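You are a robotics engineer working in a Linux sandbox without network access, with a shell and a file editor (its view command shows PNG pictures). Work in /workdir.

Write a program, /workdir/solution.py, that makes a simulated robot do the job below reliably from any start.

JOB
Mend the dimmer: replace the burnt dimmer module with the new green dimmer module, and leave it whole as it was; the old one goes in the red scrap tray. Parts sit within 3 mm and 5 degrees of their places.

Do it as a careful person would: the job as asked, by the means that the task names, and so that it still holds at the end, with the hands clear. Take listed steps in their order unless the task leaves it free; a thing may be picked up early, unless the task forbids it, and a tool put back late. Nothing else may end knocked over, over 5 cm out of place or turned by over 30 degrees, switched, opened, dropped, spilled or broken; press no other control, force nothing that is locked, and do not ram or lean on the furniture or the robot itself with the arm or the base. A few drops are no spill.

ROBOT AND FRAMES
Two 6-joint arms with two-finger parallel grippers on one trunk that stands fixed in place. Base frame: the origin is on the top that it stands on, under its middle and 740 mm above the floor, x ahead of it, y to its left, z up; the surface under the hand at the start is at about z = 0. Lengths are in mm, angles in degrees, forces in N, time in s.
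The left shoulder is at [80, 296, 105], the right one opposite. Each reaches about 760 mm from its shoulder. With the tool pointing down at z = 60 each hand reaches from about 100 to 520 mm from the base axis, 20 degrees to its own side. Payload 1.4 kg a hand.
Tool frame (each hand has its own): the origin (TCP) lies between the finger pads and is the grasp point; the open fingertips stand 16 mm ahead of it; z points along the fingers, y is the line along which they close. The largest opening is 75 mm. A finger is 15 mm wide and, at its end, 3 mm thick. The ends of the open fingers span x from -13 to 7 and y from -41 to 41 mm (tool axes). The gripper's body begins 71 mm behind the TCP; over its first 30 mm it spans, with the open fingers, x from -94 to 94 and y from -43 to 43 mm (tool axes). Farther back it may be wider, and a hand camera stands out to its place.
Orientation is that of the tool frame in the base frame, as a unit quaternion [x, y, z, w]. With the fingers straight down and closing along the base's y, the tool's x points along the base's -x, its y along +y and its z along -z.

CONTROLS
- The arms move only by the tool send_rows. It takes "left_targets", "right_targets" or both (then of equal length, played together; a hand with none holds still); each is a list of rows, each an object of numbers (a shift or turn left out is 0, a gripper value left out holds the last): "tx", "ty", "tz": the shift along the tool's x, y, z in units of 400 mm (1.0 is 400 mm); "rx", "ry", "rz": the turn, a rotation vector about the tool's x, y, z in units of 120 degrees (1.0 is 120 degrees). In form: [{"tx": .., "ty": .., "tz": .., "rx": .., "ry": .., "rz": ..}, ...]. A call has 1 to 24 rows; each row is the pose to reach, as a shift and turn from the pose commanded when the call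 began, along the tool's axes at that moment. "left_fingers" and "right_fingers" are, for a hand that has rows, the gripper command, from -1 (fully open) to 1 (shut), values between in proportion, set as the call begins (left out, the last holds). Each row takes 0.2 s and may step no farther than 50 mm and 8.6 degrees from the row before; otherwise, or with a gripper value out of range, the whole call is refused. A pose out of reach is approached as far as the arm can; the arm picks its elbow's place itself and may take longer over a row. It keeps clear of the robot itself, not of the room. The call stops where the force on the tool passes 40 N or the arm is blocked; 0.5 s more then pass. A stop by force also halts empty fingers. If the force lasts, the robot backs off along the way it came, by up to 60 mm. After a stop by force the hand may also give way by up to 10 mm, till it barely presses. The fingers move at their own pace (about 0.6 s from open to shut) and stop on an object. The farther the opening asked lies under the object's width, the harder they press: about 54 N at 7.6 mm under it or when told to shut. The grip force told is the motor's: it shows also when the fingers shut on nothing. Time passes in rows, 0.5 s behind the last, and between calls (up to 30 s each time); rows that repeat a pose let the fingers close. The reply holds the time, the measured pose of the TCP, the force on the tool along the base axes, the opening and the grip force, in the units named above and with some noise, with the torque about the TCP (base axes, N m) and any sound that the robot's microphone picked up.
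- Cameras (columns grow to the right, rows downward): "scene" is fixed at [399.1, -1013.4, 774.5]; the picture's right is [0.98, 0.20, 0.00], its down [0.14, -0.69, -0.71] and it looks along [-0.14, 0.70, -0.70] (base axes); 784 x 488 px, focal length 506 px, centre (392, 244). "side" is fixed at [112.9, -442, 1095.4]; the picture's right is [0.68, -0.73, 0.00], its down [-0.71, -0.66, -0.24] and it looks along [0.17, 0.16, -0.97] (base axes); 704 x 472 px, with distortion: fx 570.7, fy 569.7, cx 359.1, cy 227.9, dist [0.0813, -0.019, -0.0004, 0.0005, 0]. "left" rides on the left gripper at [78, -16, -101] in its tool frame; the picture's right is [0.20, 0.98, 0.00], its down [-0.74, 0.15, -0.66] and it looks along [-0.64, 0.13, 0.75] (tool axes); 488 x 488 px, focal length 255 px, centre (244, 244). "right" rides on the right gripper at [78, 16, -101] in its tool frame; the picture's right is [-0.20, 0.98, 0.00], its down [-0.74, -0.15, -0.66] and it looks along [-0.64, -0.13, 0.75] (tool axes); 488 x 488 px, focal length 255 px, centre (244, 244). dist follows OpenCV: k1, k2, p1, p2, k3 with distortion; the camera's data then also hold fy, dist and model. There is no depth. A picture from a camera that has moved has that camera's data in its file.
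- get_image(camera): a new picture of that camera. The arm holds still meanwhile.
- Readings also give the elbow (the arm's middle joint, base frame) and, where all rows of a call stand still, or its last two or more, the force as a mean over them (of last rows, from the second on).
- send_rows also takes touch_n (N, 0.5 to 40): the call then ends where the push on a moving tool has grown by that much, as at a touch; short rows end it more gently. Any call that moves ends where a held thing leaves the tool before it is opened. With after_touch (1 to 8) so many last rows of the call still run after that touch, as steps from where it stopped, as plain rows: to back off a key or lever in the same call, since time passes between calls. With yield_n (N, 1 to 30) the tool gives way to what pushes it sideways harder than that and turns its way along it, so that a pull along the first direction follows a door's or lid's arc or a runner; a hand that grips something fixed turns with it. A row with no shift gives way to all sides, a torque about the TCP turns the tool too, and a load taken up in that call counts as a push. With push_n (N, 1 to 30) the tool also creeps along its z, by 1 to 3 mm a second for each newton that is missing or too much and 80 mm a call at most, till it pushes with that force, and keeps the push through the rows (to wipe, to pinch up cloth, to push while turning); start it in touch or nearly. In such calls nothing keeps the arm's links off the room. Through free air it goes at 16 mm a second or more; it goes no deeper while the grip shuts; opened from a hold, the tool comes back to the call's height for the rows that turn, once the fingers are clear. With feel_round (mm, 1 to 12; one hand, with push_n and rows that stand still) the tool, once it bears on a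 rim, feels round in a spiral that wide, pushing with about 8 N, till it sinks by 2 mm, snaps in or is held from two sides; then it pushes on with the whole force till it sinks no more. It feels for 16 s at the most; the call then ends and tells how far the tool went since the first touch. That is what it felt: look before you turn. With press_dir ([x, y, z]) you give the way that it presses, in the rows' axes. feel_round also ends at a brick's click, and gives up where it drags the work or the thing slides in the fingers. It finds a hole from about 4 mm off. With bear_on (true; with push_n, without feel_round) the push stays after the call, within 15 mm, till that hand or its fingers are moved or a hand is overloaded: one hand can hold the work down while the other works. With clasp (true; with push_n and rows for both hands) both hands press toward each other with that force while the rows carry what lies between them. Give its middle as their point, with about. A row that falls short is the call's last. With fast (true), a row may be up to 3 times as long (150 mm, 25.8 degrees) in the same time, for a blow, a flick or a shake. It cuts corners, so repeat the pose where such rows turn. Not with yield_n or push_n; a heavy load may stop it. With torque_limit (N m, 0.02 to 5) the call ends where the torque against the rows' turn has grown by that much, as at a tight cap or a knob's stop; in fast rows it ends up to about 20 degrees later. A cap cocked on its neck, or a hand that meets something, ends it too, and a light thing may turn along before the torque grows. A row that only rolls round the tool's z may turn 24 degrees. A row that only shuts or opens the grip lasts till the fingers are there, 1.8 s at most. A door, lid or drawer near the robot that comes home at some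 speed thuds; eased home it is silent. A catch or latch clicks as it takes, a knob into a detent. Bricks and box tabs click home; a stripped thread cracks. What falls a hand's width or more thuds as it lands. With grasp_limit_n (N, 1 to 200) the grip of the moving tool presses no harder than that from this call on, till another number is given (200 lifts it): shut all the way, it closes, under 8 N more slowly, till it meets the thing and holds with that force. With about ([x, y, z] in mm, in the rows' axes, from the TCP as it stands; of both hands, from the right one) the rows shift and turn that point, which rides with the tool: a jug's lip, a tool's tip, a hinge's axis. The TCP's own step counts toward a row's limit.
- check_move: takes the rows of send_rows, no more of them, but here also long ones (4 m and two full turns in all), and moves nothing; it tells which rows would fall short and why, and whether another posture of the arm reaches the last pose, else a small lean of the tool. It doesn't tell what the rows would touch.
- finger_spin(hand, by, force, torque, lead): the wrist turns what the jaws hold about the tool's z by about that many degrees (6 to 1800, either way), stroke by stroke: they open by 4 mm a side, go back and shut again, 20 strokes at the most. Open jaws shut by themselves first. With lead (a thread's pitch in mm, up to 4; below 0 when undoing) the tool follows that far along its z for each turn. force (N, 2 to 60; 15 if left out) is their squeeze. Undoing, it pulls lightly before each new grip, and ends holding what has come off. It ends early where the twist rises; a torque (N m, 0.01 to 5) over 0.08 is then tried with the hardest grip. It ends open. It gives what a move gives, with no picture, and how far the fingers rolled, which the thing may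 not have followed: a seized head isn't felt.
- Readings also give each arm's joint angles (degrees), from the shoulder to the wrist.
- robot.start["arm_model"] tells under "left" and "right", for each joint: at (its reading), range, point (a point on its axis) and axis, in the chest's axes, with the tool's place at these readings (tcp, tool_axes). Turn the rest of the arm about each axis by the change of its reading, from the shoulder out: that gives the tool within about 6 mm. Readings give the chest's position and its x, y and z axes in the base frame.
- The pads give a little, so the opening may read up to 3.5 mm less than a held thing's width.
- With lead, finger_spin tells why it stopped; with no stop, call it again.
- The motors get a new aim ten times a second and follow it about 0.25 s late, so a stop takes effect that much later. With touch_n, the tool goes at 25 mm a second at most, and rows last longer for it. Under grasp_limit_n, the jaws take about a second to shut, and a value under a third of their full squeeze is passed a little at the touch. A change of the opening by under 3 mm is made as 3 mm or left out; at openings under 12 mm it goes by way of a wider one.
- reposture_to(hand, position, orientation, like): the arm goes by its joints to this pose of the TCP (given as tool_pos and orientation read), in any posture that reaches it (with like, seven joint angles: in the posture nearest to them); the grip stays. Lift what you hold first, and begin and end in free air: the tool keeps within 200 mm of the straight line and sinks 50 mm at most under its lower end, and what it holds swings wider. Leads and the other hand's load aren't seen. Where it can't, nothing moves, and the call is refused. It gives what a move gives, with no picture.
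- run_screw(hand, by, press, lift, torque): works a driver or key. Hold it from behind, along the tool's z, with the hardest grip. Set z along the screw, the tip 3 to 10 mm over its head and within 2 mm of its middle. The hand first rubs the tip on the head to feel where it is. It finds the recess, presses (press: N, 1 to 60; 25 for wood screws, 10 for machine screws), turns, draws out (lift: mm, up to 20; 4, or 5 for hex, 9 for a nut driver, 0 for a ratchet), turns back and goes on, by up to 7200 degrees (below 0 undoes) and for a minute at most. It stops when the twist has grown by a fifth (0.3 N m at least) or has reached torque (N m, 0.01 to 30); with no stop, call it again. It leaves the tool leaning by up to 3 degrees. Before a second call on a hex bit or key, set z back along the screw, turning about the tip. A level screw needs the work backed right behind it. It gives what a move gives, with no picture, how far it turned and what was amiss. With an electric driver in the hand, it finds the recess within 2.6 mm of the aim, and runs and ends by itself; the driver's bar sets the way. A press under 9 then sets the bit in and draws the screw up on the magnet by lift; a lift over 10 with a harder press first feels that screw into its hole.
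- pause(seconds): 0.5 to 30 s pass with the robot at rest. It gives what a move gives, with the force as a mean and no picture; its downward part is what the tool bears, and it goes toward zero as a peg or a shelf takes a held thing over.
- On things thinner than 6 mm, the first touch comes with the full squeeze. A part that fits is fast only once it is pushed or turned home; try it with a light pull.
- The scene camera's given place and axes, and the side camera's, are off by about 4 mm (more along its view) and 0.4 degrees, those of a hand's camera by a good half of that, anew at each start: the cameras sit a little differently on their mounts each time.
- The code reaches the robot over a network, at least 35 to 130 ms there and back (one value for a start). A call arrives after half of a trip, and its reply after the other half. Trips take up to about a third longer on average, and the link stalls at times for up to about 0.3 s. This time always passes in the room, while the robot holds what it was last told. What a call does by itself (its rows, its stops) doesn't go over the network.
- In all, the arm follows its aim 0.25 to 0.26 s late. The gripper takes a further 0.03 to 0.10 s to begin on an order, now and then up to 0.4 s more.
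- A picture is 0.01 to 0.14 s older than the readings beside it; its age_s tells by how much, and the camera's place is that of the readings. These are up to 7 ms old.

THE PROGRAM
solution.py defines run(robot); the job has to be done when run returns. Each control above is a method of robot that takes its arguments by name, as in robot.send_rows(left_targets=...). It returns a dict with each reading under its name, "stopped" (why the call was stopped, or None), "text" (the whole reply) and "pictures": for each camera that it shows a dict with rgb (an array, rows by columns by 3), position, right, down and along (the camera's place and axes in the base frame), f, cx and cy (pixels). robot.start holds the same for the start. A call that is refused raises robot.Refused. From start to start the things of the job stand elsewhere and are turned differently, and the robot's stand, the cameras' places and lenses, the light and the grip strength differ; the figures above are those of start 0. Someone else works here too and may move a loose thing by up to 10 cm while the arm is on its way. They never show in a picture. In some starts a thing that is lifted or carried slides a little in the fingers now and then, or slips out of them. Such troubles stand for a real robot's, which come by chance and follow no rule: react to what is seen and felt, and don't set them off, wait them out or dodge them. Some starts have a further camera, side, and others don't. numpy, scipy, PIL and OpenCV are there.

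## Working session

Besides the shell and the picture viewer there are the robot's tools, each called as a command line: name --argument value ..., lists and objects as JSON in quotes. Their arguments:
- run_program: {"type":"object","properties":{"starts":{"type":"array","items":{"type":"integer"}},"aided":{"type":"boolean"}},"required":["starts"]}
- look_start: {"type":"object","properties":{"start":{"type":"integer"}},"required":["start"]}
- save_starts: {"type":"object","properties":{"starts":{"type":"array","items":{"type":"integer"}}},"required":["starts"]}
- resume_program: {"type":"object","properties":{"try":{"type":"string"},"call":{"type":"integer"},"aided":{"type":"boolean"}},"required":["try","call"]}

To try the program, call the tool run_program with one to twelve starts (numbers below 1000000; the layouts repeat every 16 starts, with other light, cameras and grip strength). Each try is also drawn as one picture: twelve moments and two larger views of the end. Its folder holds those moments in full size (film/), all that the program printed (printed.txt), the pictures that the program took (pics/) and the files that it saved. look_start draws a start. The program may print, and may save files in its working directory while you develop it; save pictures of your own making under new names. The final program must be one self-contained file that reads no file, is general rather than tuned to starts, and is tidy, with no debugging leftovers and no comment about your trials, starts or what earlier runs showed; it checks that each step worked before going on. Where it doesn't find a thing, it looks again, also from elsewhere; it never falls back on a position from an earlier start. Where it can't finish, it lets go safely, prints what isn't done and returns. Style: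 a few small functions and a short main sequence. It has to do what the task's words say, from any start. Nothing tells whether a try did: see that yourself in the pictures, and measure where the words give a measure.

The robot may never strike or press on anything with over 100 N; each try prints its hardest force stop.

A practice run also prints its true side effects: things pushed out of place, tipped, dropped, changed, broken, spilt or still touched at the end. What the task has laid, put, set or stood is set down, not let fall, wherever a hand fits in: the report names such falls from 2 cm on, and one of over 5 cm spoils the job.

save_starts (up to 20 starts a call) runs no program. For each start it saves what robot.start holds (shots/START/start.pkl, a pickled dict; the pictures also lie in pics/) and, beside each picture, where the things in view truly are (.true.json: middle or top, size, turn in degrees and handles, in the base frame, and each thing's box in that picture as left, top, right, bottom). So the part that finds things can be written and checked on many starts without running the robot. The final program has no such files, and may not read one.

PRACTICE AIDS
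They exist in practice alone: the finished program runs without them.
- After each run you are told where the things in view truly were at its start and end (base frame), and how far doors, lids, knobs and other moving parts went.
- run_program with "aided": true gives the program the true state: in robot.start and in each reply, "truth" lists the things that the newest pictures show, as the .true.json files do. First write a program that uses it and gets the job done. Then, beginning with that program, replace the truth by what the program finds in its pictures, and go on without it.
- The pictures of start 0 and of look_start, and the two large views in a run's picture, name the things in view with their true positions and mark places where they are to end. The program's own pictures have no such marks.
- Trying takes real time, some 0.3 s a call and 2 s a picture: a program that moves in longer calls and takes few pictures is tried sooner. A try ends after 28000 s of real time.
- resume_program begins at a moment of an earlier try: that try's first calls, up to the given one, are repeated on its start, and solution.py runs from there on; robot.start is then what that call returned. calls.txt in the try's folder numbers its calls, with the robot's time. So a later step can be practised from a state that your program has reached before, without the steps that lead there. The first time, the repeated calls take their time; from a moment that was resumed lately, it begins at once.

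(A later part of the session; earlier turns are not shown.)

View /workdir/v/m.png

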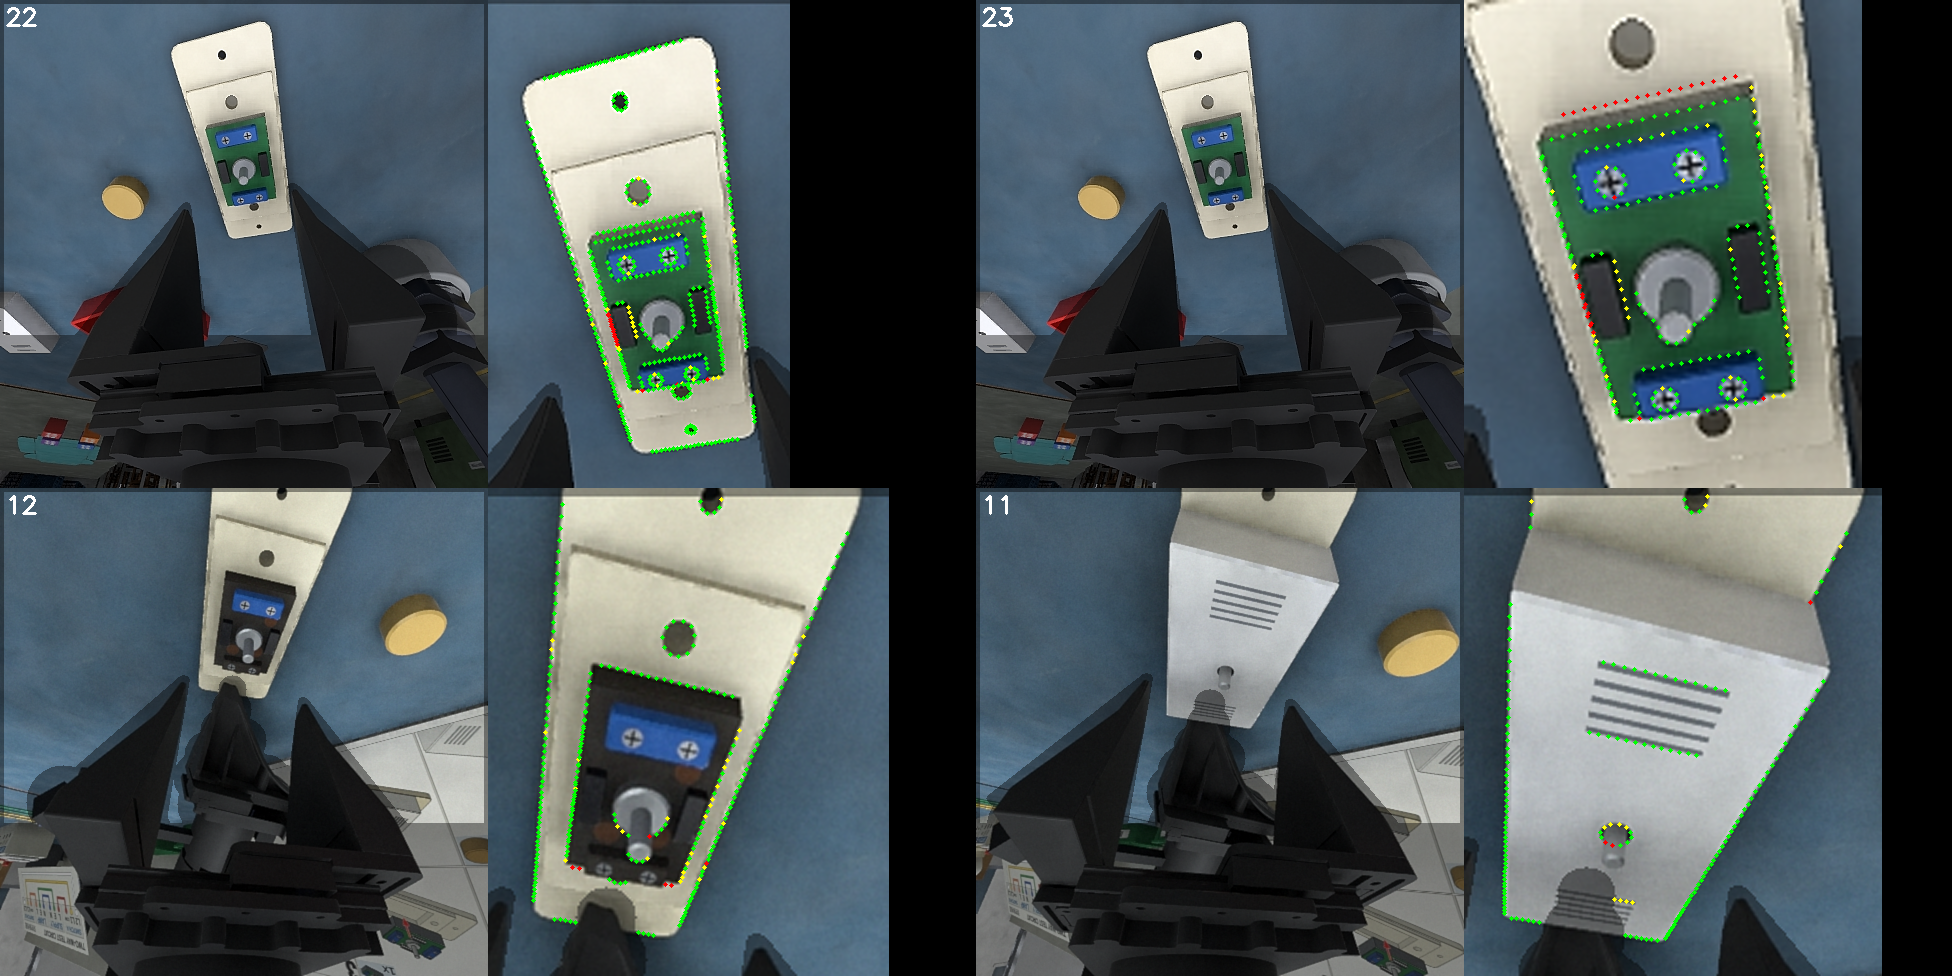

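```bash
cd /workdir; p(){ echo "== $1"; sed -n "$2" runs/033_start$1/log.txt | cut -c1-165; }; p 1 '14,36p'; p 4 '8,62p'; p 9 '19,24p'
```

```text
== 1
choose dimmer [(60, 'left'), (20, 'left'), (54, 'left'), (14, 'left'), (50, 'left'), (8, 'left'), (44, 'right'), (10, 'right'), (5, 'right')] 
  travel left spread 20 least 17.43 ends 17.43 
  spot dimmer 0.99 [225.8  186.61   0.45   1.1   -0.6   54.21] [p1]
  spot dimmer 0.98 [225.47 184.69   0.09   1.12  -0.76  53.95] [p2]
  descend miss [ 1.06 -2.21 -2.88  0.48 -0.37  0.77] 
take dimmer left 58.1 [-1.39  0.38  0.92 -0.13 -0.14  0.1 ] 
  held dimmer 0.92 [ 0.9   0.04 28.06  0.3   0.04 -0.43] 
  travel left spread 20 least -24.7 ends -24.7 
  lower [ 0.24 -1.79  4.04] [ 0.1 -0.2 -0.2] 
  lower [ 0.44 -2.29  2.94] [ 0.2 -0.4  6.2] 
  travel left spread 20 least 35.63 ends 35.63 
  travel right spread 20 least 13.81 ends 13.81 
  travel right spread 20 least 8.93 ends 8.93 
  spot dimmer 0.9 [147.91  89.28   4.3    1.27   0.09 -28.93] [p3]
  spot dimmer 0.92 [145.94  90.16   3.85   1.32   0.21 -28.7 ] [p4]
  descend miss [ 1.64  0.17  1.02  0.12  0.53 -0.32] 
  spot dimmer 0.95 [146.95  86.35  -7.56   0.34  -0.64 -28.35] [p5]
hold [ 1.24  0.13 -0.09 -0.23 -0.37 -0.99] [-0.2  0.1 33.8] 
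choose knob [(63, 'left'), (43, 'left'), (28, 'left'), (13, 'left')] 
  travel left spread 12 least 33.11 ends 35.52 
trouble: the left arm fell short
station right 3000 19.08 25.08 [146.95  86.35 -28.35] True [-0.64  0.   -0.77] 
station left 3000 21.91 21.35 [150.  30.  60.] False [-0.64 -0.   -0.77] 
== 4
STEP take the knob off  call 8 t 13.0
choose dimmer [(60, 'left'), (60, 'left'), (54, 'left'), (50, 'left'), (45, 'left'), (-60, 'right'), (50, 'right'), (45, 'right')] 
  travel left spread 20 least 20.0 ends 20.0 
  spot dimmer 0.99 [271.87 185.22   1.51  -0.54   1.97  38.32] [p0]
station right 3000 10.27 16.27 [271.87 185.22  38.33] True [ 0.5  -0.18 -0.85] 
station left 3000 8.1 6.78 [180.  90.  60.] False [-0.64 -0.   -0.77] 
  travel left spread 20 least 16.52 ends 16.52 
  travel right spread 20 least 1.13 ends 1.13 
  travel right spread 20 least 1.13 ends 1.13 
  spot dimmer 0.91 [270.02 190.49   4.83   3.14   1.02  35.66] [p1]
  spot dimmer 0.94 [273.01 188.3    4.43   3.31   0.97  35.18] [p2]
  descend miss [ 2.6  -1.55  1.16  0.23  0.07  0.42] 
trouble: the right arm fell short
station right 3000 14.94 13.16 [150.  60. -90.] False [-0.6  -0.22 -0.77] 
station left 3000 14.94 12.93 [150.  30. -90.] False [ 0.6  -0.22 -0.77] 
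choose dimmer [(60, 'left'), (20, 'left'), (54, 'left'), (50, 'left'), (45, 'left'), (-60, 'right'), (10, 'right'), (5, 'right')] 
  travel right spread 12 least 11.69 ends 11.69 
  travel left spread 20 least 13.15 ends 13.15 
  spot dimmer 0.98 [272.06 185.67   1.17  -0.29   1.89  38.31] [p3]
  spot dimmer 0.97 [273.33 186.97   1.29  -0.41   1.97  38.66] [p4]
  descend miss [-0.78 -1.19 -0.31  0.24  0.35  0.05] 
take dimmer left 58.1 [ 1.25 -0.51  0.81 -0.18 -0.04  0.12] 
  held dimmer 0.92 [-1.19  0.2  28.01  0.33  0.03  0.02] 
  travel left spread 20 least -25.58 ends -25.58 
  lower [-0.64 -0.6   4.39] [ 0.5 -0.3  2.1] 
  lower [-0.94 -0.8   4.09] [0.4 0.4 4.9] 
  travel left spread 20 least 19.01 ends 19.01 
  travel right spread 0 least 0.77 ends 12.87 
  travel right spread 20 least 4.94 ends 4.94 
  spot dimmer 0.96 [147.38  61.4   10.61  -0.35   3.75 -92.59] [p5]
  spot dimmer 0.94 [149.25  59.19  10.52  -0.5    3.65 -92.88] [p6]
  descend miss [-3.23  1.75 -3.01  0.22 -0.92 -0.11] 
  spot dimmer 0.93 [144.04  52.43  -2.34  -2.69   2.03 -92.59] [p7]
hold [ 0.25  2.6  -0.94 -0.61 -0.39 -0.97] [-1.2 -1.7 33.2] 
choose knob [(56, 'left'), (34, 'left'), (-51, 'left'), (-15, 'left')] 
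  travel left spread 20 least 35.55 ends 35.55 
  spot dimmer 0.94 [145.86  59.8    3.55  -2.     1.6  -90.7 ] [p8]
  spot dimmer 0.93 [147.59  58.65   3.82  -2.26   1.53 -90.44] [p9]
  descend miss [-2.75  1.94  0.14 -0.14 -0.36 -0.55] 
take knob left 31.0 [-1.06 -0.45  1.73 -0.   -0.46 -0.33] 
  pull 8 [-0.6  0.6  0.4] [-2.   0.8 -4.5] [-1.2 -1.7 33.2]  
  pull 16 [-0.2  0.4  2.2] [ -1.   -0.1 -12.2] [-1.2 -1.7 33.2]  
  pull 24 [0.6 0.2 4. ] [ -2.2  -1.3 -16.5] [-1.2 -1.7 33.2]  
      !! 71 send_rows ['heard: pop'] stopped in row 3 (right hand): the force on the tool passed its limit at 40 N (the readings are from after the stop); the comman
trouble: the left arm was stopped: stopped in row 3 (right hand): the force on the tool passed its limit at 40 N (the readings are from after the stop); the commande
trouble: it found no way there; nothing moved
station right 3000 14.68 20.68 [147.59  58.65 -90.44] True [-0.6  -0.22 -0.77] 
station left 3000 14.94 20.94 [147.59  58.65 -90.44] True [ 0.6  -0.22 -0.77] 
  travel right spread 0 least -24.67 ends -15.64 
  travel left spread 20 least 14.82 ends 14.82 
  travel left spread 20 least 5.76 ends 5.76 
  spot dimmer 0.73 [148.76  65.82   6.47  -3.13   0.89 -93.96] [p10]
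  spot dimmer 0.65 [151.59  66.74   7.02  -2.93   0.75 -93.55] [p11]
trouble: the dimmer is not where it was seen
station right 3000 11.98 17.98 [148.76  65.82 -93.95] True [-0.6  -0.22 -0.77] 
== 9
  descend miss [-3.13  2.14 -0.86 -0.48 -0.63 -0.84] 
  spot dimmer 0.91 [204.89 -51.41  -9.26  -0.95   1.63 132.84] [p3]
hold [-2.31  0.39  1.03 -0.34 -0.49  0.  ] [-1.7  0.9 34.2] 
choose knob [(60, 'left'), (60, 'left'), (40, 'left'), (-69, 'left'), (25, 'left'), (10, 'left')] 
  travel left spread 20 least 17.77 ends 19.68 
trouble: the left arm fell short
```

```bash
cd /workdir; p(){ echo "== $1"; sed -n "$2" runs/033_start$1/log.txt | cut -c1-165; }; p 7 '30,48p;70,79p'; p 3 '28,90p' | grep -v travel;  p 5 '84,92p'
```

```text
== 7
take knob right 30.8 [ 0.28  0.15 -0.65 -0.16  0.15  0.  ] 
  pull 8 [-1.4 -0.3  1. ] [ 0.5 -0.3 -6.9] [-0.5  3.3 35.2]  
  pull 16 [-1.4 -0.4  1.9] [ -1.3   1.6 -15.4] [-0.5  3.3 35.2]  
  pull 24 [-0.3  0.4  5.4] [ -1.3   1.4 -17.5] [-0.5  3.3 35.2]  
  pull 32 [0.9 1.7 8.9] [ -0.9   1.1 -17.6] [-0.5  3.3 35.2]  
      !! 41 send_rows ['heard: pop'] None
  pull 40 [-0.4  0.6 40.7] [-0.4 -0.5 -0.1] [-0.5  3.3 35.2] heard: pop 
  held knob 1.0 [ -0.5   -0.62  20.1    0.54   0.06 -90.  ] 
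park knob 141.01 [ 240. -300.    0.    0.    0.   30.] 
  travel right spread 12 least 26.62 ends 35.0 
      !! 45 send_rows [] stopped in row 6 (right hand): the held thing left the tool; the commanded pose is now the measured one
trouble: the right arm was stopped: stopped in row 6 (right hand): the held thing left the tool; the commanded pose is now the measured one
trouble: the left arm fell short
STEP take the cover off  call 54 t 119.6
station right 3000 22.0 20.67 [180.   0.  90.] False [ 0.64 -0.   -0.77] 
station left 3000 16.4 22.4 [ 248.43 -113.68   77.38] True [-0.64 -0.   -0.77] 
  travel right spread 20 least 35.63 ends 35.63 
  travel left spread 20 least 12.41 ends 12.96 
  travel left spread 20 least 31.14 ends 31.14 
  lower [-1.23 -0.19  3.74] [-2.2  0.2  6.6] 
STEP put the burnt module in the tray  call 88 t 186.0
choose burnt module [(-32, 'right'), (17, 'right'), (12, 'right'), (8, 'right')] 
  travel right spread 20 least 28.25 ends 31.02 
  spot dimmer 0.99 [ 252.97 -116.     -0.32   -0.56    0.44   76.86] [p13]
  spot dimmer 0.96 [ 252.21 -115.06   -0.4    -0.87    0.38   77.01] [p14]
  descend miss [-1.72 -0.13  0.18  0.03 -0.35 -0.19] 
take burnt module right 52.8 [ 0.04  0.09  1.36 -0.73 -0.32  0.14] 
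trouble: the grasp of the burnt module failed
choose burnt module [(54, 'left'), (50, 'left'), (45, 'left'), (23, 'right'), (17, 'right'), (12, 'right'), (8, 'right')] 
== 3
  spot dimmer 0.94 [ 121.83 -136.06    2.09    1.52   -2.54 -145.04] [p3]
  spot dimmer 0.97 [ 121.05 -137.68    2.49    1.26   -2.91 -144.87] [p4]
  descend miss [-0.98  1.94  1.81 -0.17 -0.06 -0.31] 
  spot dimmer 0.93 [ 119.66 -129.97  -10.98    2.11   -0.54 -145.31] [p5]
hold [ 0.28  0.21 -0.52  0.46 -0.33  0.18] [ 2.  -1.6 33.6] 
choose knob [(39, 'right'), (63, 'right'), (43, 'right'), (28, 'right'), (13, 'right')] 
  spot dimmer 0.9 [ 114.26 -122.94    1.23   -1.52    3.82 -149.38] [p6]
  spot dimmer 0.93 [ 114.13 -124.38    1.33   -2.05    4.02 -149.72] [p7]
  descend miss [ 3.37 -1.22 -0.9  -0.08  0.3   0.64] 
take knob right 30.8 [-0.15 -0.89 -0.26  0.23  0.36  0.38] 
  pull 8 [-0.4 -1.1  1.2] [ 1.1 -0.9 -9.5] [ 2.  -1.6 33.6]  
      !! 54 send_rows ['heard: pop'] None
  pull 16 [ 0.8  3.8 17.3] [-0.2  0.7 -1.5] [ 2.  -1.6 33.6] heard: pop 
  held knob 1.0 [ -0.41  -0.37  18.53   0.43  -0.83 -90.38] 
park knob 144.39 [ -90. -180.    0.   -0.   -0. -150.] 
  lower [-0.48  1.75  6.66] [-0.3  0.5  4.9] 
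  lower [-0.58  1.75  6.46] [-0.2  0.3 11. ] 
STEP take the cover off  call 63 t 142.6
choose cover [(-42, 'right'), (43, 'right'), (28, 'right'), (13, 'right')] 
  spot dimmer 0.98 [ 115.79 -115.38    2.87   -1.33    5.8  -149.07] [p8]
  spot dimmer 0.96 [ 116.12 -116.78    4.48   -1.74    5.97 -148.77] [p9]
  descend miss [-0.95 -2.78  1.51  0.8   0.39  0.  ] 
take cover right 58.1 [ 0.4  -0.81  1.25  0.7   0.05  0.28] 
      !! 72 send_rows ['heard: pop'] None
  pull 8 [0.9 0.6 9.1] [ 0.6 -0.3 -1.9] [ 2.  -1.6 33.6] heard: pop 
  held cover 0.8 [ 14.18  -0.42  15.87  30.99   0.88 176.9 ] 
park cover 142.36 [ 270. -270.    0.    0.    0.  150.] 
  lower [0.96 2.13 3.76] [0.5 0.  0.5] 
  lower [0.96 2.03 3.06] [-1.1 -1.   7.5] 
STEP put the burnt module in the tray  call 82 t 181.9
choose burnt module [(0, 'right'), (17, 'right'), (12, 'right'), (34, 'right')] 
  spot dimmer 0.74 [ 124.25 -105.9     0.48   -3.21    5.85 -147.27] [p10]
  spot dimmer 0.92 [ 113.67 -116.48    2.68   -3.47    6.77 -147.2 ] [p11]
  descend miss [  5.08  -1.89 -14.06  -0.77  -0.51   1.17] 
  spot dimmer 0.93 [ 111.24 -115.99    2.44   -4.06    6.87 -146.83] [p12]
  descend miss [ 5.97 -0.43 -0.39  0.09  1.64 -0.81] 
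  spot dimmer 0.92 [ 111.74 -116.82    1.23   -4.02    6.31 -146.98] [p13]
  descend miss [-1.86 -1.44 -0.11  0.03 -0.6   0.03] 
take burnt module right 37.1 [-0.02 -2.24  0.9   0.63 -0.14 -0.34] 
  held burnt module 0.98 [ 19.21  -0.07  15.43  75.98   0.82 162.28] 
  held burnt module 0.38 [ 16.66  -0.23  16.25  75.67   0.69 161.96] 
  spot scrap tray 0.55 [154.16  39.22   8.04   1.19   3.5  -15.71] [p14]
  held burnt module 1.0 [ 20.17  -0.18  13.27  76.07   0.67 162.23] 
  spot scrap tray 0.84 [ 80.44  73.58   3.42   0.59   1.16 -18.04] [p15]
  lower [-0.74 18.39 34.74] [ 0.9 -2.3 10.9] 
== 5
  spot new module 0.93 [ 346.38 -526.31   -0.22    1.06    2.29   85.14] [p14]
  travel right spread 20 least 29.72 ends 29.72 
  spot new module 0.99 [ 347.81 -526.63   -0.5     1.16    3.31   85.05] [p15]
  descend miss [-1.82  6.48 -0.91  0.14 -0.63 -0.22] 
  spot new module 0.93 [ 347.22 -525.85    0.16    1.69    3.55   84.95] [p16]
  descend miss [ 3.38 -4.63  0.61  0.66  0.15  0.06] 
  spot new module 0.99 [ 347.11 -526.1     0.84    1.44    3.36   85.1 ] [p17]
  descend miss [-4.3   3.58 -5.08 -1.37 -0.59  0.17] 
trouble: the new module has moved
```

```bash
cd /workdir; ls; ls src dev runs | head -120; wc -l src/*.py; cat mk.sh
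```

```text
dev
mk.sh
old
pics
runs
shots
solution.py
src
start0
v
dev:
ba.py
dry.py
e1.py
e10.py
e11.py
e12.py
e13.py
e14.py
e15.py
e16.py
e17.py
e2.py
e20.py
e21.py
e22.py
e3.py
e4.py
e5.py
e6.py
e7.py
e8.py
e9.py
fit0.py
kin0.py
lib.py
log.py
mont.py
pk.py
pv.py
pv2.py
sub.py
t1.py
t10.py
t11.py
t12.py
t13.py
t14.py
t15.py
t16.py
t17.py
t18.py
t19.py
t2.py
t20.py
t3.py
t4.py
t5.py
t6.py
t7.py
t8.py
t9.py
x2.py
xlib.py

runs:
002_start8
003_start8
005_start12
006_start12
007_start12
008_start6
009_start5
010_start12
011_start12
012_start12
013_start5
014_start12
015_start12
016_start12
017_start12
018_start12
019_start12
020_start12
021_start12
022_start12
023_start12
024_start12
025_start12
026_start12
027_start12
028_start12
028_start3
029_start12
029_start3
030_start12
031_start12
032_start12
033_start1
033_start3
033_start4
033_start5
033_start7
033_start9

src:
a_geom.py
b_arm.py
c_edges.py
e_parts.py
f_see.py
g_bench.py
h_job.py
   62 src/a_geom.py
  179 src/b_arm.py
   71 src/c_edges.py
   35 src/e_parts.py
  130 src/f_see.py
  231 src/g_bench.py
  395 src/h_job.py
 1103 total
#!/bin/bash
cd /workdir; cat src/a_geom.py src/c_edges.py src/e_parts.py src/f_see.py src/b_arm.py src/g_bench.py src/h_job.py dev/log.py "$@" > solution.py; python -c "exec(open('/workdir/solution.py').read())"
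```

```bash
cd /workdir/src; cat a_geom.py c_edges.py e_parts.py f_see.py
```

```text
"""Mend the dimmer: knob and cover off, burnt module to the tray, new module in, cover and knob on."""
import cv2
import numpy as np
from numpy.linalg import inv, norm
from scipy.spatial.transform import Rotation


class Trouble(Exception):
    """A step did not work."""


class Lost(Trouble):
    def __init__(self, thing):
        super().__init__(f'the {thing.name} is not where it was expected')
        self.thing = thing


# ---------------------------------------------------------------- poses (4 x 4, mm and degrees)

def pose(R, p):
    R, p = np.asarray(R, float), np.asarray(p, float)
    T = np.zeros(np.broadcast_shapes(R.shape[:-2], p.shape[:-1]) + (4, 4))
    T[..., :3, :3], T[..., :3, 3], T[..., 3, 3] = R, p, 1
    return T


def turn(axis, angle):
    angle, (i, j) = np.radians(angle), {'x': (1, 2), 'y': (2, 0), 'z': (0, 1)}[axis]
    T = np.tile(np.eye(4), np.shape(angle) + (1, 1))
    T[..., i, i], T[..., i, j], T[..., j, i], T[..., j, j] = np.cos(angle), -np.sin(angle), np.sin(angle), np.cos(angle)
    return T


def shift(x=0, y=0, z=0):
    return pose(np.eye(3), np.stack(np.broadcast_arrays(x, y, z), -1))


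def flat(x, y, yaw, z=0):
    return shift(x, y, z) @ turn('z', yaw)


def apply(T, points):
    return points @ np.swapaxes(T[..., :3, :3], -1, -2) + T[..., None, :3, 3]


def twist(v):
    return pose(Rotation.from_rotvec(v[3:], degrees=True).as_matrix(), v[:3])


def untwist(T):
    return np.r_[T[:3, 3], Rotation.from_matrix(T[:3, :3]).as_rotvec(degrees=True)]


def heading(T):
    return np.degrees(np.arctan2(T[..., 1, 0], T[..., 0, 0]))


def level(T):
    return flat(T[0, 3], T[1, 3], heading(T))


DOWN, HALF = turn('y', 180), turn('z', 180)


# ---------------------------------------------------------------- shapes: edges to be seen and convex solids

BOTH = (-1, 1)
BENCH, PALE, TAN, RED, GREEN, DARK, OTHER = range(1, 8)
LIGHTER, COOLER, WARMER, WHITER = np.array([[.5, .35, .15], [0, .2, .8], [1, 0, -.8], [1, 0, 0]])
YELLOWER, GREENER, BLUER, REDDER = np.array([[.7, .3, -1], [-.3, 1, -.7], [-.3, -.6, .9], [1, -.5, -.5]])


def line(a, b, out, tint):
    """Edge points as rows: place, way along, way out, the tint that is stronger inside, and a flag."""
    a, b = np.array(a, float), np.array(b, float)
    count = max(2, int(norm(b - a) / 2 + .37))
    places = a + ((np.arange(count) + .5) / count)[:, None] * (b - a)
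    return np.c_[places, np.tile(np.r_[(b - a) / norm(b - a), out, tint, 0], (count, 1))]


def rect(a, b, z, tint, x=0, y=0, corner=1.5):
    long = [line((x + corner - a, y + s * b, z), (x + a - corner, y + s * b, z), (0, s, 0), tint) for s in BOTH]
    short = [line((x + s * a, y + corner - b, z), (x + s * a, y + b - corner, z), (s, 0, 0), tint) for s in BOTH]
    return np.vstack(long + short)


def ring(r, z, tint, x=0, y=0):
    angle = np.linspace(0, 2 * np.pi, max(10, int(3 * r + .37)), endpoint=False)
    out = np.c_[np.cos(angle), np.sin(angle), 0 * angle]
    return np.c_[out * r + (x, y, z), np.cross((0, 0, 1), out), out, np.tile(np.r_[tint, 0], (len(out), 1))]


def outline(edges):
    """Flag top edges that show only where the side below them is turned away."""
    return np.c_[edges[:, :12], np.ones(len(edges))]


def block(a, b, low, high, x=0, y=0):
    """A solid as rows: a face's normal and its distance from the origin."""
    return np.c_[np.r_[np.eye(3), -np.eye(3)], [a + x, b + y, high, a - x, b - y, -low]]


def drum(r, low, high):
    angle = np.arange(16) * np.pi / 8
    sides = np.c_[np.cos(angle), np.sin(angle), 0 * angle, 0 * angle + .98 * r]
    return np.r_[sides, [[0, 0, 1, high], [0, 0, -1, -low]]]


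class Shape:
    """The origin lies under its middle; size is half length, half width and height; marks are inner edges."""

    def __init__(self, size, colour, solids, rim, marks=(), hull=None):
        self.size, self.colour, self.solids = np.array(size, float), colour, solids
        self.rim, self.marks = np.vstack(rim), np.vstack([np.zeros((0, 13)), *marks])
        self.hull = block(*size[:2], 0, size[2]) if hull is None else hull
        self.corners = np.array([(x, y, z) for x in BOTH for y in BOTH for z in (0, 1)]) * self.size

    def under(self, top, z):
        """This shape with another one seated on it at height z."""
        lifted = [solid + np.c_[0 * solid[:, :3], z * solid[:, 2]] for solid in top.solids]
        rim, marks = top.rim + z * np.eye(13)[2], top.marks + z * np.eye(13)[2]
        edges = ([self.rim, rim], [self.marks, marks]) if top.colour == self.colour else ([self.rim], [self.marks, rim, marks])
        return Shape(np.maximum(self.size, top.size + (0, 0, z)), self.colour, self.solids + lifted, *edges)

    def entry(self, eye, points):
        """How far on the way from the eye to each point the shape is met (1 at the point, inf if never)."""
        met = np.full(len(points), np.inf)
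        for solid in self.solids:
            rate = (points - eye) @ solid[:, :3].T + 1e-9
            share = (solid[:, 3] - .3 - solid[:, :3] @ eye) / rate
            near, far = np.where(rate < 0, share, 0).max(1), np.where(rate > 0, share, np.inf).min(1)
            met = np.minimum(met, np.where(near < far, near, np.inf))
        return met


FLOOR, EAR, RIM, KNOB_SEAT, SHAFT = 4, 8, 12, 34, 43
PLATE = Shape((73, 29.5, EAR), PALE, [block(73, 29.5, 0, 7.5)],
              [outline(rect(73, 29.5, 7.5, LIGHTER, corner=8)), rect(73, 29.5, .3, WARMER, corner=8)],
              [ring(2.1, 7.8, -LIGHTER, 63 * s) for s in BOTH])
BASE = Shape((73, 29.5, RIM), PALE, PLATE.solids + [block(49.8, 26.8, EAR, 11.5)], [PLATE.rim],
             [PLATE.marks, rect(29.3, 19.3, RIM, -LIGHTER), *(ring(3.8, RIM, -LIGHTER, 39 * s) for s in BOTH)])
BOARD = [block(29, 19, 0, 18.1), drum(7.45, 18, 23.6), drum(2.9, 23, 38.5),
         *(block(4.25, 12.85, 18, 23.8, 22 * s) for s in BOTH), *(block(7.8, 2.85, 18, 22, 0, 13.9 * s) for s in BOTH)]
POT = [outline(ring(7.45, 23.6, WHITER)), outline(ring(2.7, 38.7, WHITER))]
FITTINGS = [edges for s in BOTH for edges in (
    outline(rect(4.25, 12.85, 23.8, BLUER, 22 * s, 0, 1)), rect(4.25, 12.85, 18.1, BLUER, 22 * s, 0, 1),
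    rect(7.8, 2.85, 18.1, -GREENER, 0, 13.9 * s, 1), *(ring(2.6, 24.2, WHITER, 22 * s, 7 * t) for t in BOTH))]
OLD = Shape((29, 19, 39), DARK, BOARD, [outline(rect(29.1, 19.05, 18.1, -COOLER)), rect(29, 19, 1.6, -COOLER)], POT)
NEW = Shape((29, 19, 39), GREEN, BOARD, [outline(rect(29.1, 19.05, 18.1, GREENER)), rect(29.1, 19.05, 17, GREENER)],
            POT + FITTINGS + [rect(29, 19, 1.6, -COOLER)])
LID = Shape((52.5, 29.5, 25), PALE, [block(52.5, 29.5, 0, 23.9)], [outline(rect(52.5, 29.5, 23.9, LIGHTER))],
            [ring(4.2, 25, -LIGHTER), *(line((x * s, -13, 25), (x * s, 13, 25), (out * s, 0, 0), -LIGHTER)
                                        for s in BOTH for x, out in ((29.2, -1), (44.6, 1)))])
COVER = Shape(LID.size, PALE, LID.solids, [LID.rim, rect(52.5, 29.5, 0, WARMER)], [LID.marks])
KNOB = Shape((16, 16, 18), TAN, [drum(15.5, 0, 15)], [outline(ring(15.7, 16, YELLOWER)), ring(15.7, 0, YELLOWER)])
COVERED = PLATE.under(LID, EAR)
WHOLE = COVERED.under(KNOB, KNOB_SEAT)
TRAY = Shape((65, 50, 30), RED, [block(65, 50, 0, 29)],
             [outline(rect(65, 50, 29, REDDER, corner=8)), rect(65, 50, 1, REDDER, corner=8)])
LEAFLET = Shape((210, 97, 265), PALE, [],
                [line((-210, y, z), (210, y, z), (0, .454 * s, .891 * s), LIGHTER) for y, z, s in ((-97, 0, -1), (37, 265, 1))]
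                + [line((210 * s, -97, 0), (210 * s, y, z), (s, 0, 0), LIGHTER) for s in BOTH for y, z in ((37, 265), (97, 0))],
                hull=np.r_[block(210, 97, 0, 265), [[0, -.891, .454, 86], [0, .975, .221, 105]]])
FINGER = np.array([(7, 0, 16), (7, 2, 16), (8, 26, -60), (-70, 0, -60)], float)
FINGERS = Shape((0, 0, 0), DARK, [],
                [line(np.multiply(a, (1, s, 1)), np.multiply(b, (1, s, 1)), (0, out * s, 0), -COOLER) for s in BOTH
                 for a, b, out in (((-7.4, 36.45, 8), (-37.55, 38.25, -25), -1), ((7.55, 39.15, 13), (7.45, 42.2, -3), 1),
                                   ((7.7, 42.3, -10), (7.6, 54.85, -40), 1))])


# ---------------------------------------------------------------- finding shapes in pictures

# The worth of an edge by what lies inside (rows) and outside it: not shown, bench, something else, the shape's colour.
PAIRS = np.array([[0, 0, 0, 0], [-.3, -.3, -.3, -.3], [0, .3, 0, -.1], [.2, 1, .5, .1]])


class Picture:
    """A picture with its camera's pose, each pixel's colour class, and a mask of what it shows clearly."""

    def __init__(self, data):
        self.data = data
        axes = Rotation.from_matrix(np.c_[data['right'], data['down'], data['along']])
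        self.pose = pose(axes.as_matrix(), data['position'])
        self.smooth = cv2.GaussianBlur(data['rgb'].astype('f4'), (0, 0), .6)
        self.clear = np.zeros(self.smooth.shape[:2], 'u1')
        self.clear[4:-4, 4:-4] = 1
        r, g, b = np.log(self.smooth + 4).transpose(2, 0, 1)
        warm, green, light = r - b, g - (r + b) / 2, (r + g + b) / 3
        blue = (abs(warm + .42) < .25) & (abs(green - .05) < .08)
        light -= np.median(light[blue]) if blue.mean() > .05 else 4.4
        self.colour = np.select(
            [(green > .19) & (abs(warm + .3) < .55), (warm > .4) & (green < -.15), light < -.65, blue,
             (abs(warm - .65) < .3) & (green > .04), (abs(warm - .05) < .25) & (light > .3)],
            [GREEN, RED, DARK, BENCH, TAN, PALE], OTHER).astype('u1')

    def project(self, T, points):
        """The pixels of points that are carried by pose T."""
        points = apply(inv(self.pose) @ T, points)
        xy = points[..., :2] / points[..., 2:].clip(1)
        if 'dist' in self.data:
            r2 = (xy ** 2).sum(-1, keepdims=True).clip(0, 1.5)
            xy = xy * (1 + self.data['dist'][0] * r2 + self.data['dist'][1] * r2 ** 2)
        return xy * (self.data['f'], self.data.get('fy', self.data['f'])) + (self.data['cx'] - .5, self.data['cy'] - .5)

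    def classes(self, T, points):
        """The colour class at each point; 0 where the picture doesn't show it."""
        at = (self.project(T, points) + .5).clip(0, np.array(self.clear.shape[::-1]) - 1).astype(int)
        return (self.colour * self.clear)[at[..., 1], at[..., 0]]

    def hide(self, T, points):
        """Leave out the outline of these points."""
        hull = cv2.convexHull(np.int32(self.project(T, points).clip(-2000, 2000)))
        cv2.fillPoly(self.clear, [hull], 0)
        cv2.polylines(self.clear, [hull], True, 0, 5)

    def hide_balls(self, centres, radii):
        depths = apply(inv(self.pose), centres)[:, 2]
        for at, depth, r in zip(self.project(np.eye(4), centres), depths, radii):
            if depth > r and abs(at).max() < 1200:
                cv2.circle(self.clear, np.int32(at).tolist(), int(self.data['f'] * (r + 6) / depth), 0, -1)


def likeness(picture, shape, poses, edges, margin):
    """How well these edges part the shape's colour from the bench, at each pose."""
    kind = np.full(8, 2)
    kind[shape.colour], kind[BENCH], kind[0] = 3, 1, 0
    inside, outside = (kind[picture.classes(poses, edges[:, :3] + s * margin * edges[:, 6:9])] for s in BOTH)
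    score = PAIRS[inside, outside].mean(-1)
    if shape.colour != PALE:
        score -= (picture.classes(poses, edges[:12, :3] + 2 * shape.size[1] * edges[:12, 6:9]) == shape.colour).mean(-1)
    return score


def search(pictures, shape, middle, span, height=0):
    """Where, within span of the middle, the shape lies on the bench by its colour, and how well it matches."""
    rng, step = np.random.default_rng(0), .4 * shape.size[1]
    count = min(int(12 * span[0] * span[1] * shape.size[0] / step ** 3), 150000)
    tries = rng.uniform(-1, 1, (count, 4)) * (*span, 180, 0) + (*middle[:2], 0, 0)
    for scale, kept in ((1, 200), (.7, 100), (.5, 50), (.35, 25), (.25, 12), (.18, 8), (.12, 5), (.12, 1)):
        edges = rng.permutation(shape.rim)[:int(30 / scale)]
        poses, margin = flat(*tries.T), max(scale * step, 3)
        scores = norm([likeness(picture, shape, poses, edges, margin).clip(0) for picture in pictures], axis=0)
        best = tries[np.argsort(-scores)[:kept]]
        near = best.repeat(15, 0) + rng.normal(size=(15 * kept, 4)) * (.6 * step, .6 * step, 12, height) * scale
        tries = np.vstack([best + (0, 0, yaw, 0) for yaw in (0, 90, 180)] + [near])
    return flat(*best[0]), scores.max()


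def find_edges(picture, edges, T, reach):
    """For each edge point: the nearest such edge in the picture, its normal there, and a weight."""
    at, along, out = (picture.project(T, edges[:, :3] + d) for d in (0, .1 * edges[:, 3:6], .1 * edges[:, 6:9]))
    normal = (along - at)[:, ::-1] * (-1, 1)
    normal *= (np.where((normal * (out - at)).sum(1) < 0, -1, 1) / norm(normal, axis=1))[:, None]
    steps = np.arange(-reach - 1, reach + 1.1, .5)
    grid = (at[:, None] + steps[:, None] * normal[:, None]).astype('f4')
    across = cv2.remap(picture.smooth, grid, None, cv2.INTER_CUBIC, borderMode=cv2.BORDER_REPLICATE)
    tint = (across * edges[:, None, 9:12]).sum(2)
    drop, steps = tint[:, :-4] - tint[:, 4:], steps[3:-3]
    a, b, c = drop[:, :-2], drop[:, 1:-1], drop[:, 2:]
    peaks = (b >= a) * (b > c) * b.clip(0)
    best = np.arange(len(at)), (peaks * np.exp(-.5 * (steps / reach) ** 2)).argmax(1)
    offset = steps[best[1]] + .25 * (a - c)[best] / np.minimum((a - 2 * b + c)[best], -1e-6)
    weight = (peaks[best] / 20).clip(0, 1) * (peaks[best] > 5)
    return at + normal * offset.clip(-reach, reach)[:, None], normal, weight


def edges_in_view(picture, shape, T):
    edges, eye = np.r_[shape.rim, shape.marks], (inv(T) @ picture.pose)[:3, 3]
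    facing = ((eye - edges[:, :3]) * edges[:, 6:9]).sum(1) * edges[:, 12] > 0
    return edges[(picture.classes(T, edges[:, :3]) > 0) & ~facing & (shape.entry(eye, edges[:, :3]) > 1)]


def fit(picture, shape, guess, reaches=(8, 6, 4, 3, 2, 2), doubt=(10, 10, 10, 3, 3, 3)):
    """The shape's pose near the guess by its edges, and the share of them that the picture bears out."""
    T, prior = guess, np.diag(1 / np.array(doubt, float) ** 2)
    probes = np.array([twist(v) for v in np.r_[np.zeros((1, 6)), np.eye(6) * 1e-3]])
    for reach in reaches:
        seen = edges_in_view(picture, shape, T)
        if len(seen) < 15:
            return guess, 0
        found, normal, weight = find_edges(picture, seen, T, reach)
        for narrow in (3, 6, 9, 12):
            miss = ((picture.project(T @ probes, seen[:, :3]) - found) * normal).sum(-1)
            slope, miss = (miss[1:] - miss[0]) / 1e-3, miss[0]
            trust = weight / (1 + (miss / max(.4, reach / narrow)) ** 2) ** 2
            pull = slope @ (trust * miss) + prior @ untwist(inv(guess) @ T)
            T = T @ twist(-np.linalg.solve((slope * trust) @ slope.T + prior, pull))
    return T, np.sum((weight > 0) & (abs(miss) < 1)) / max(len(seen), min(40, len(shape.rim) / 3))


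def best_fit(picture, shape, guess, **options):
    """The best of the fits from the guess and from round about it."""
    best = guess, 0
    for nudge in [(0, 0, 0)] + [4 * k * s * axis for k in (1, 2) for axis in np.eye(3) for s in BOTH]:
        best = max(best, fit(picture, shape, guess @ shift(*nudge), **options), key=lambda result: result[1])
        if best[1] > .88:
            break
    return best
```

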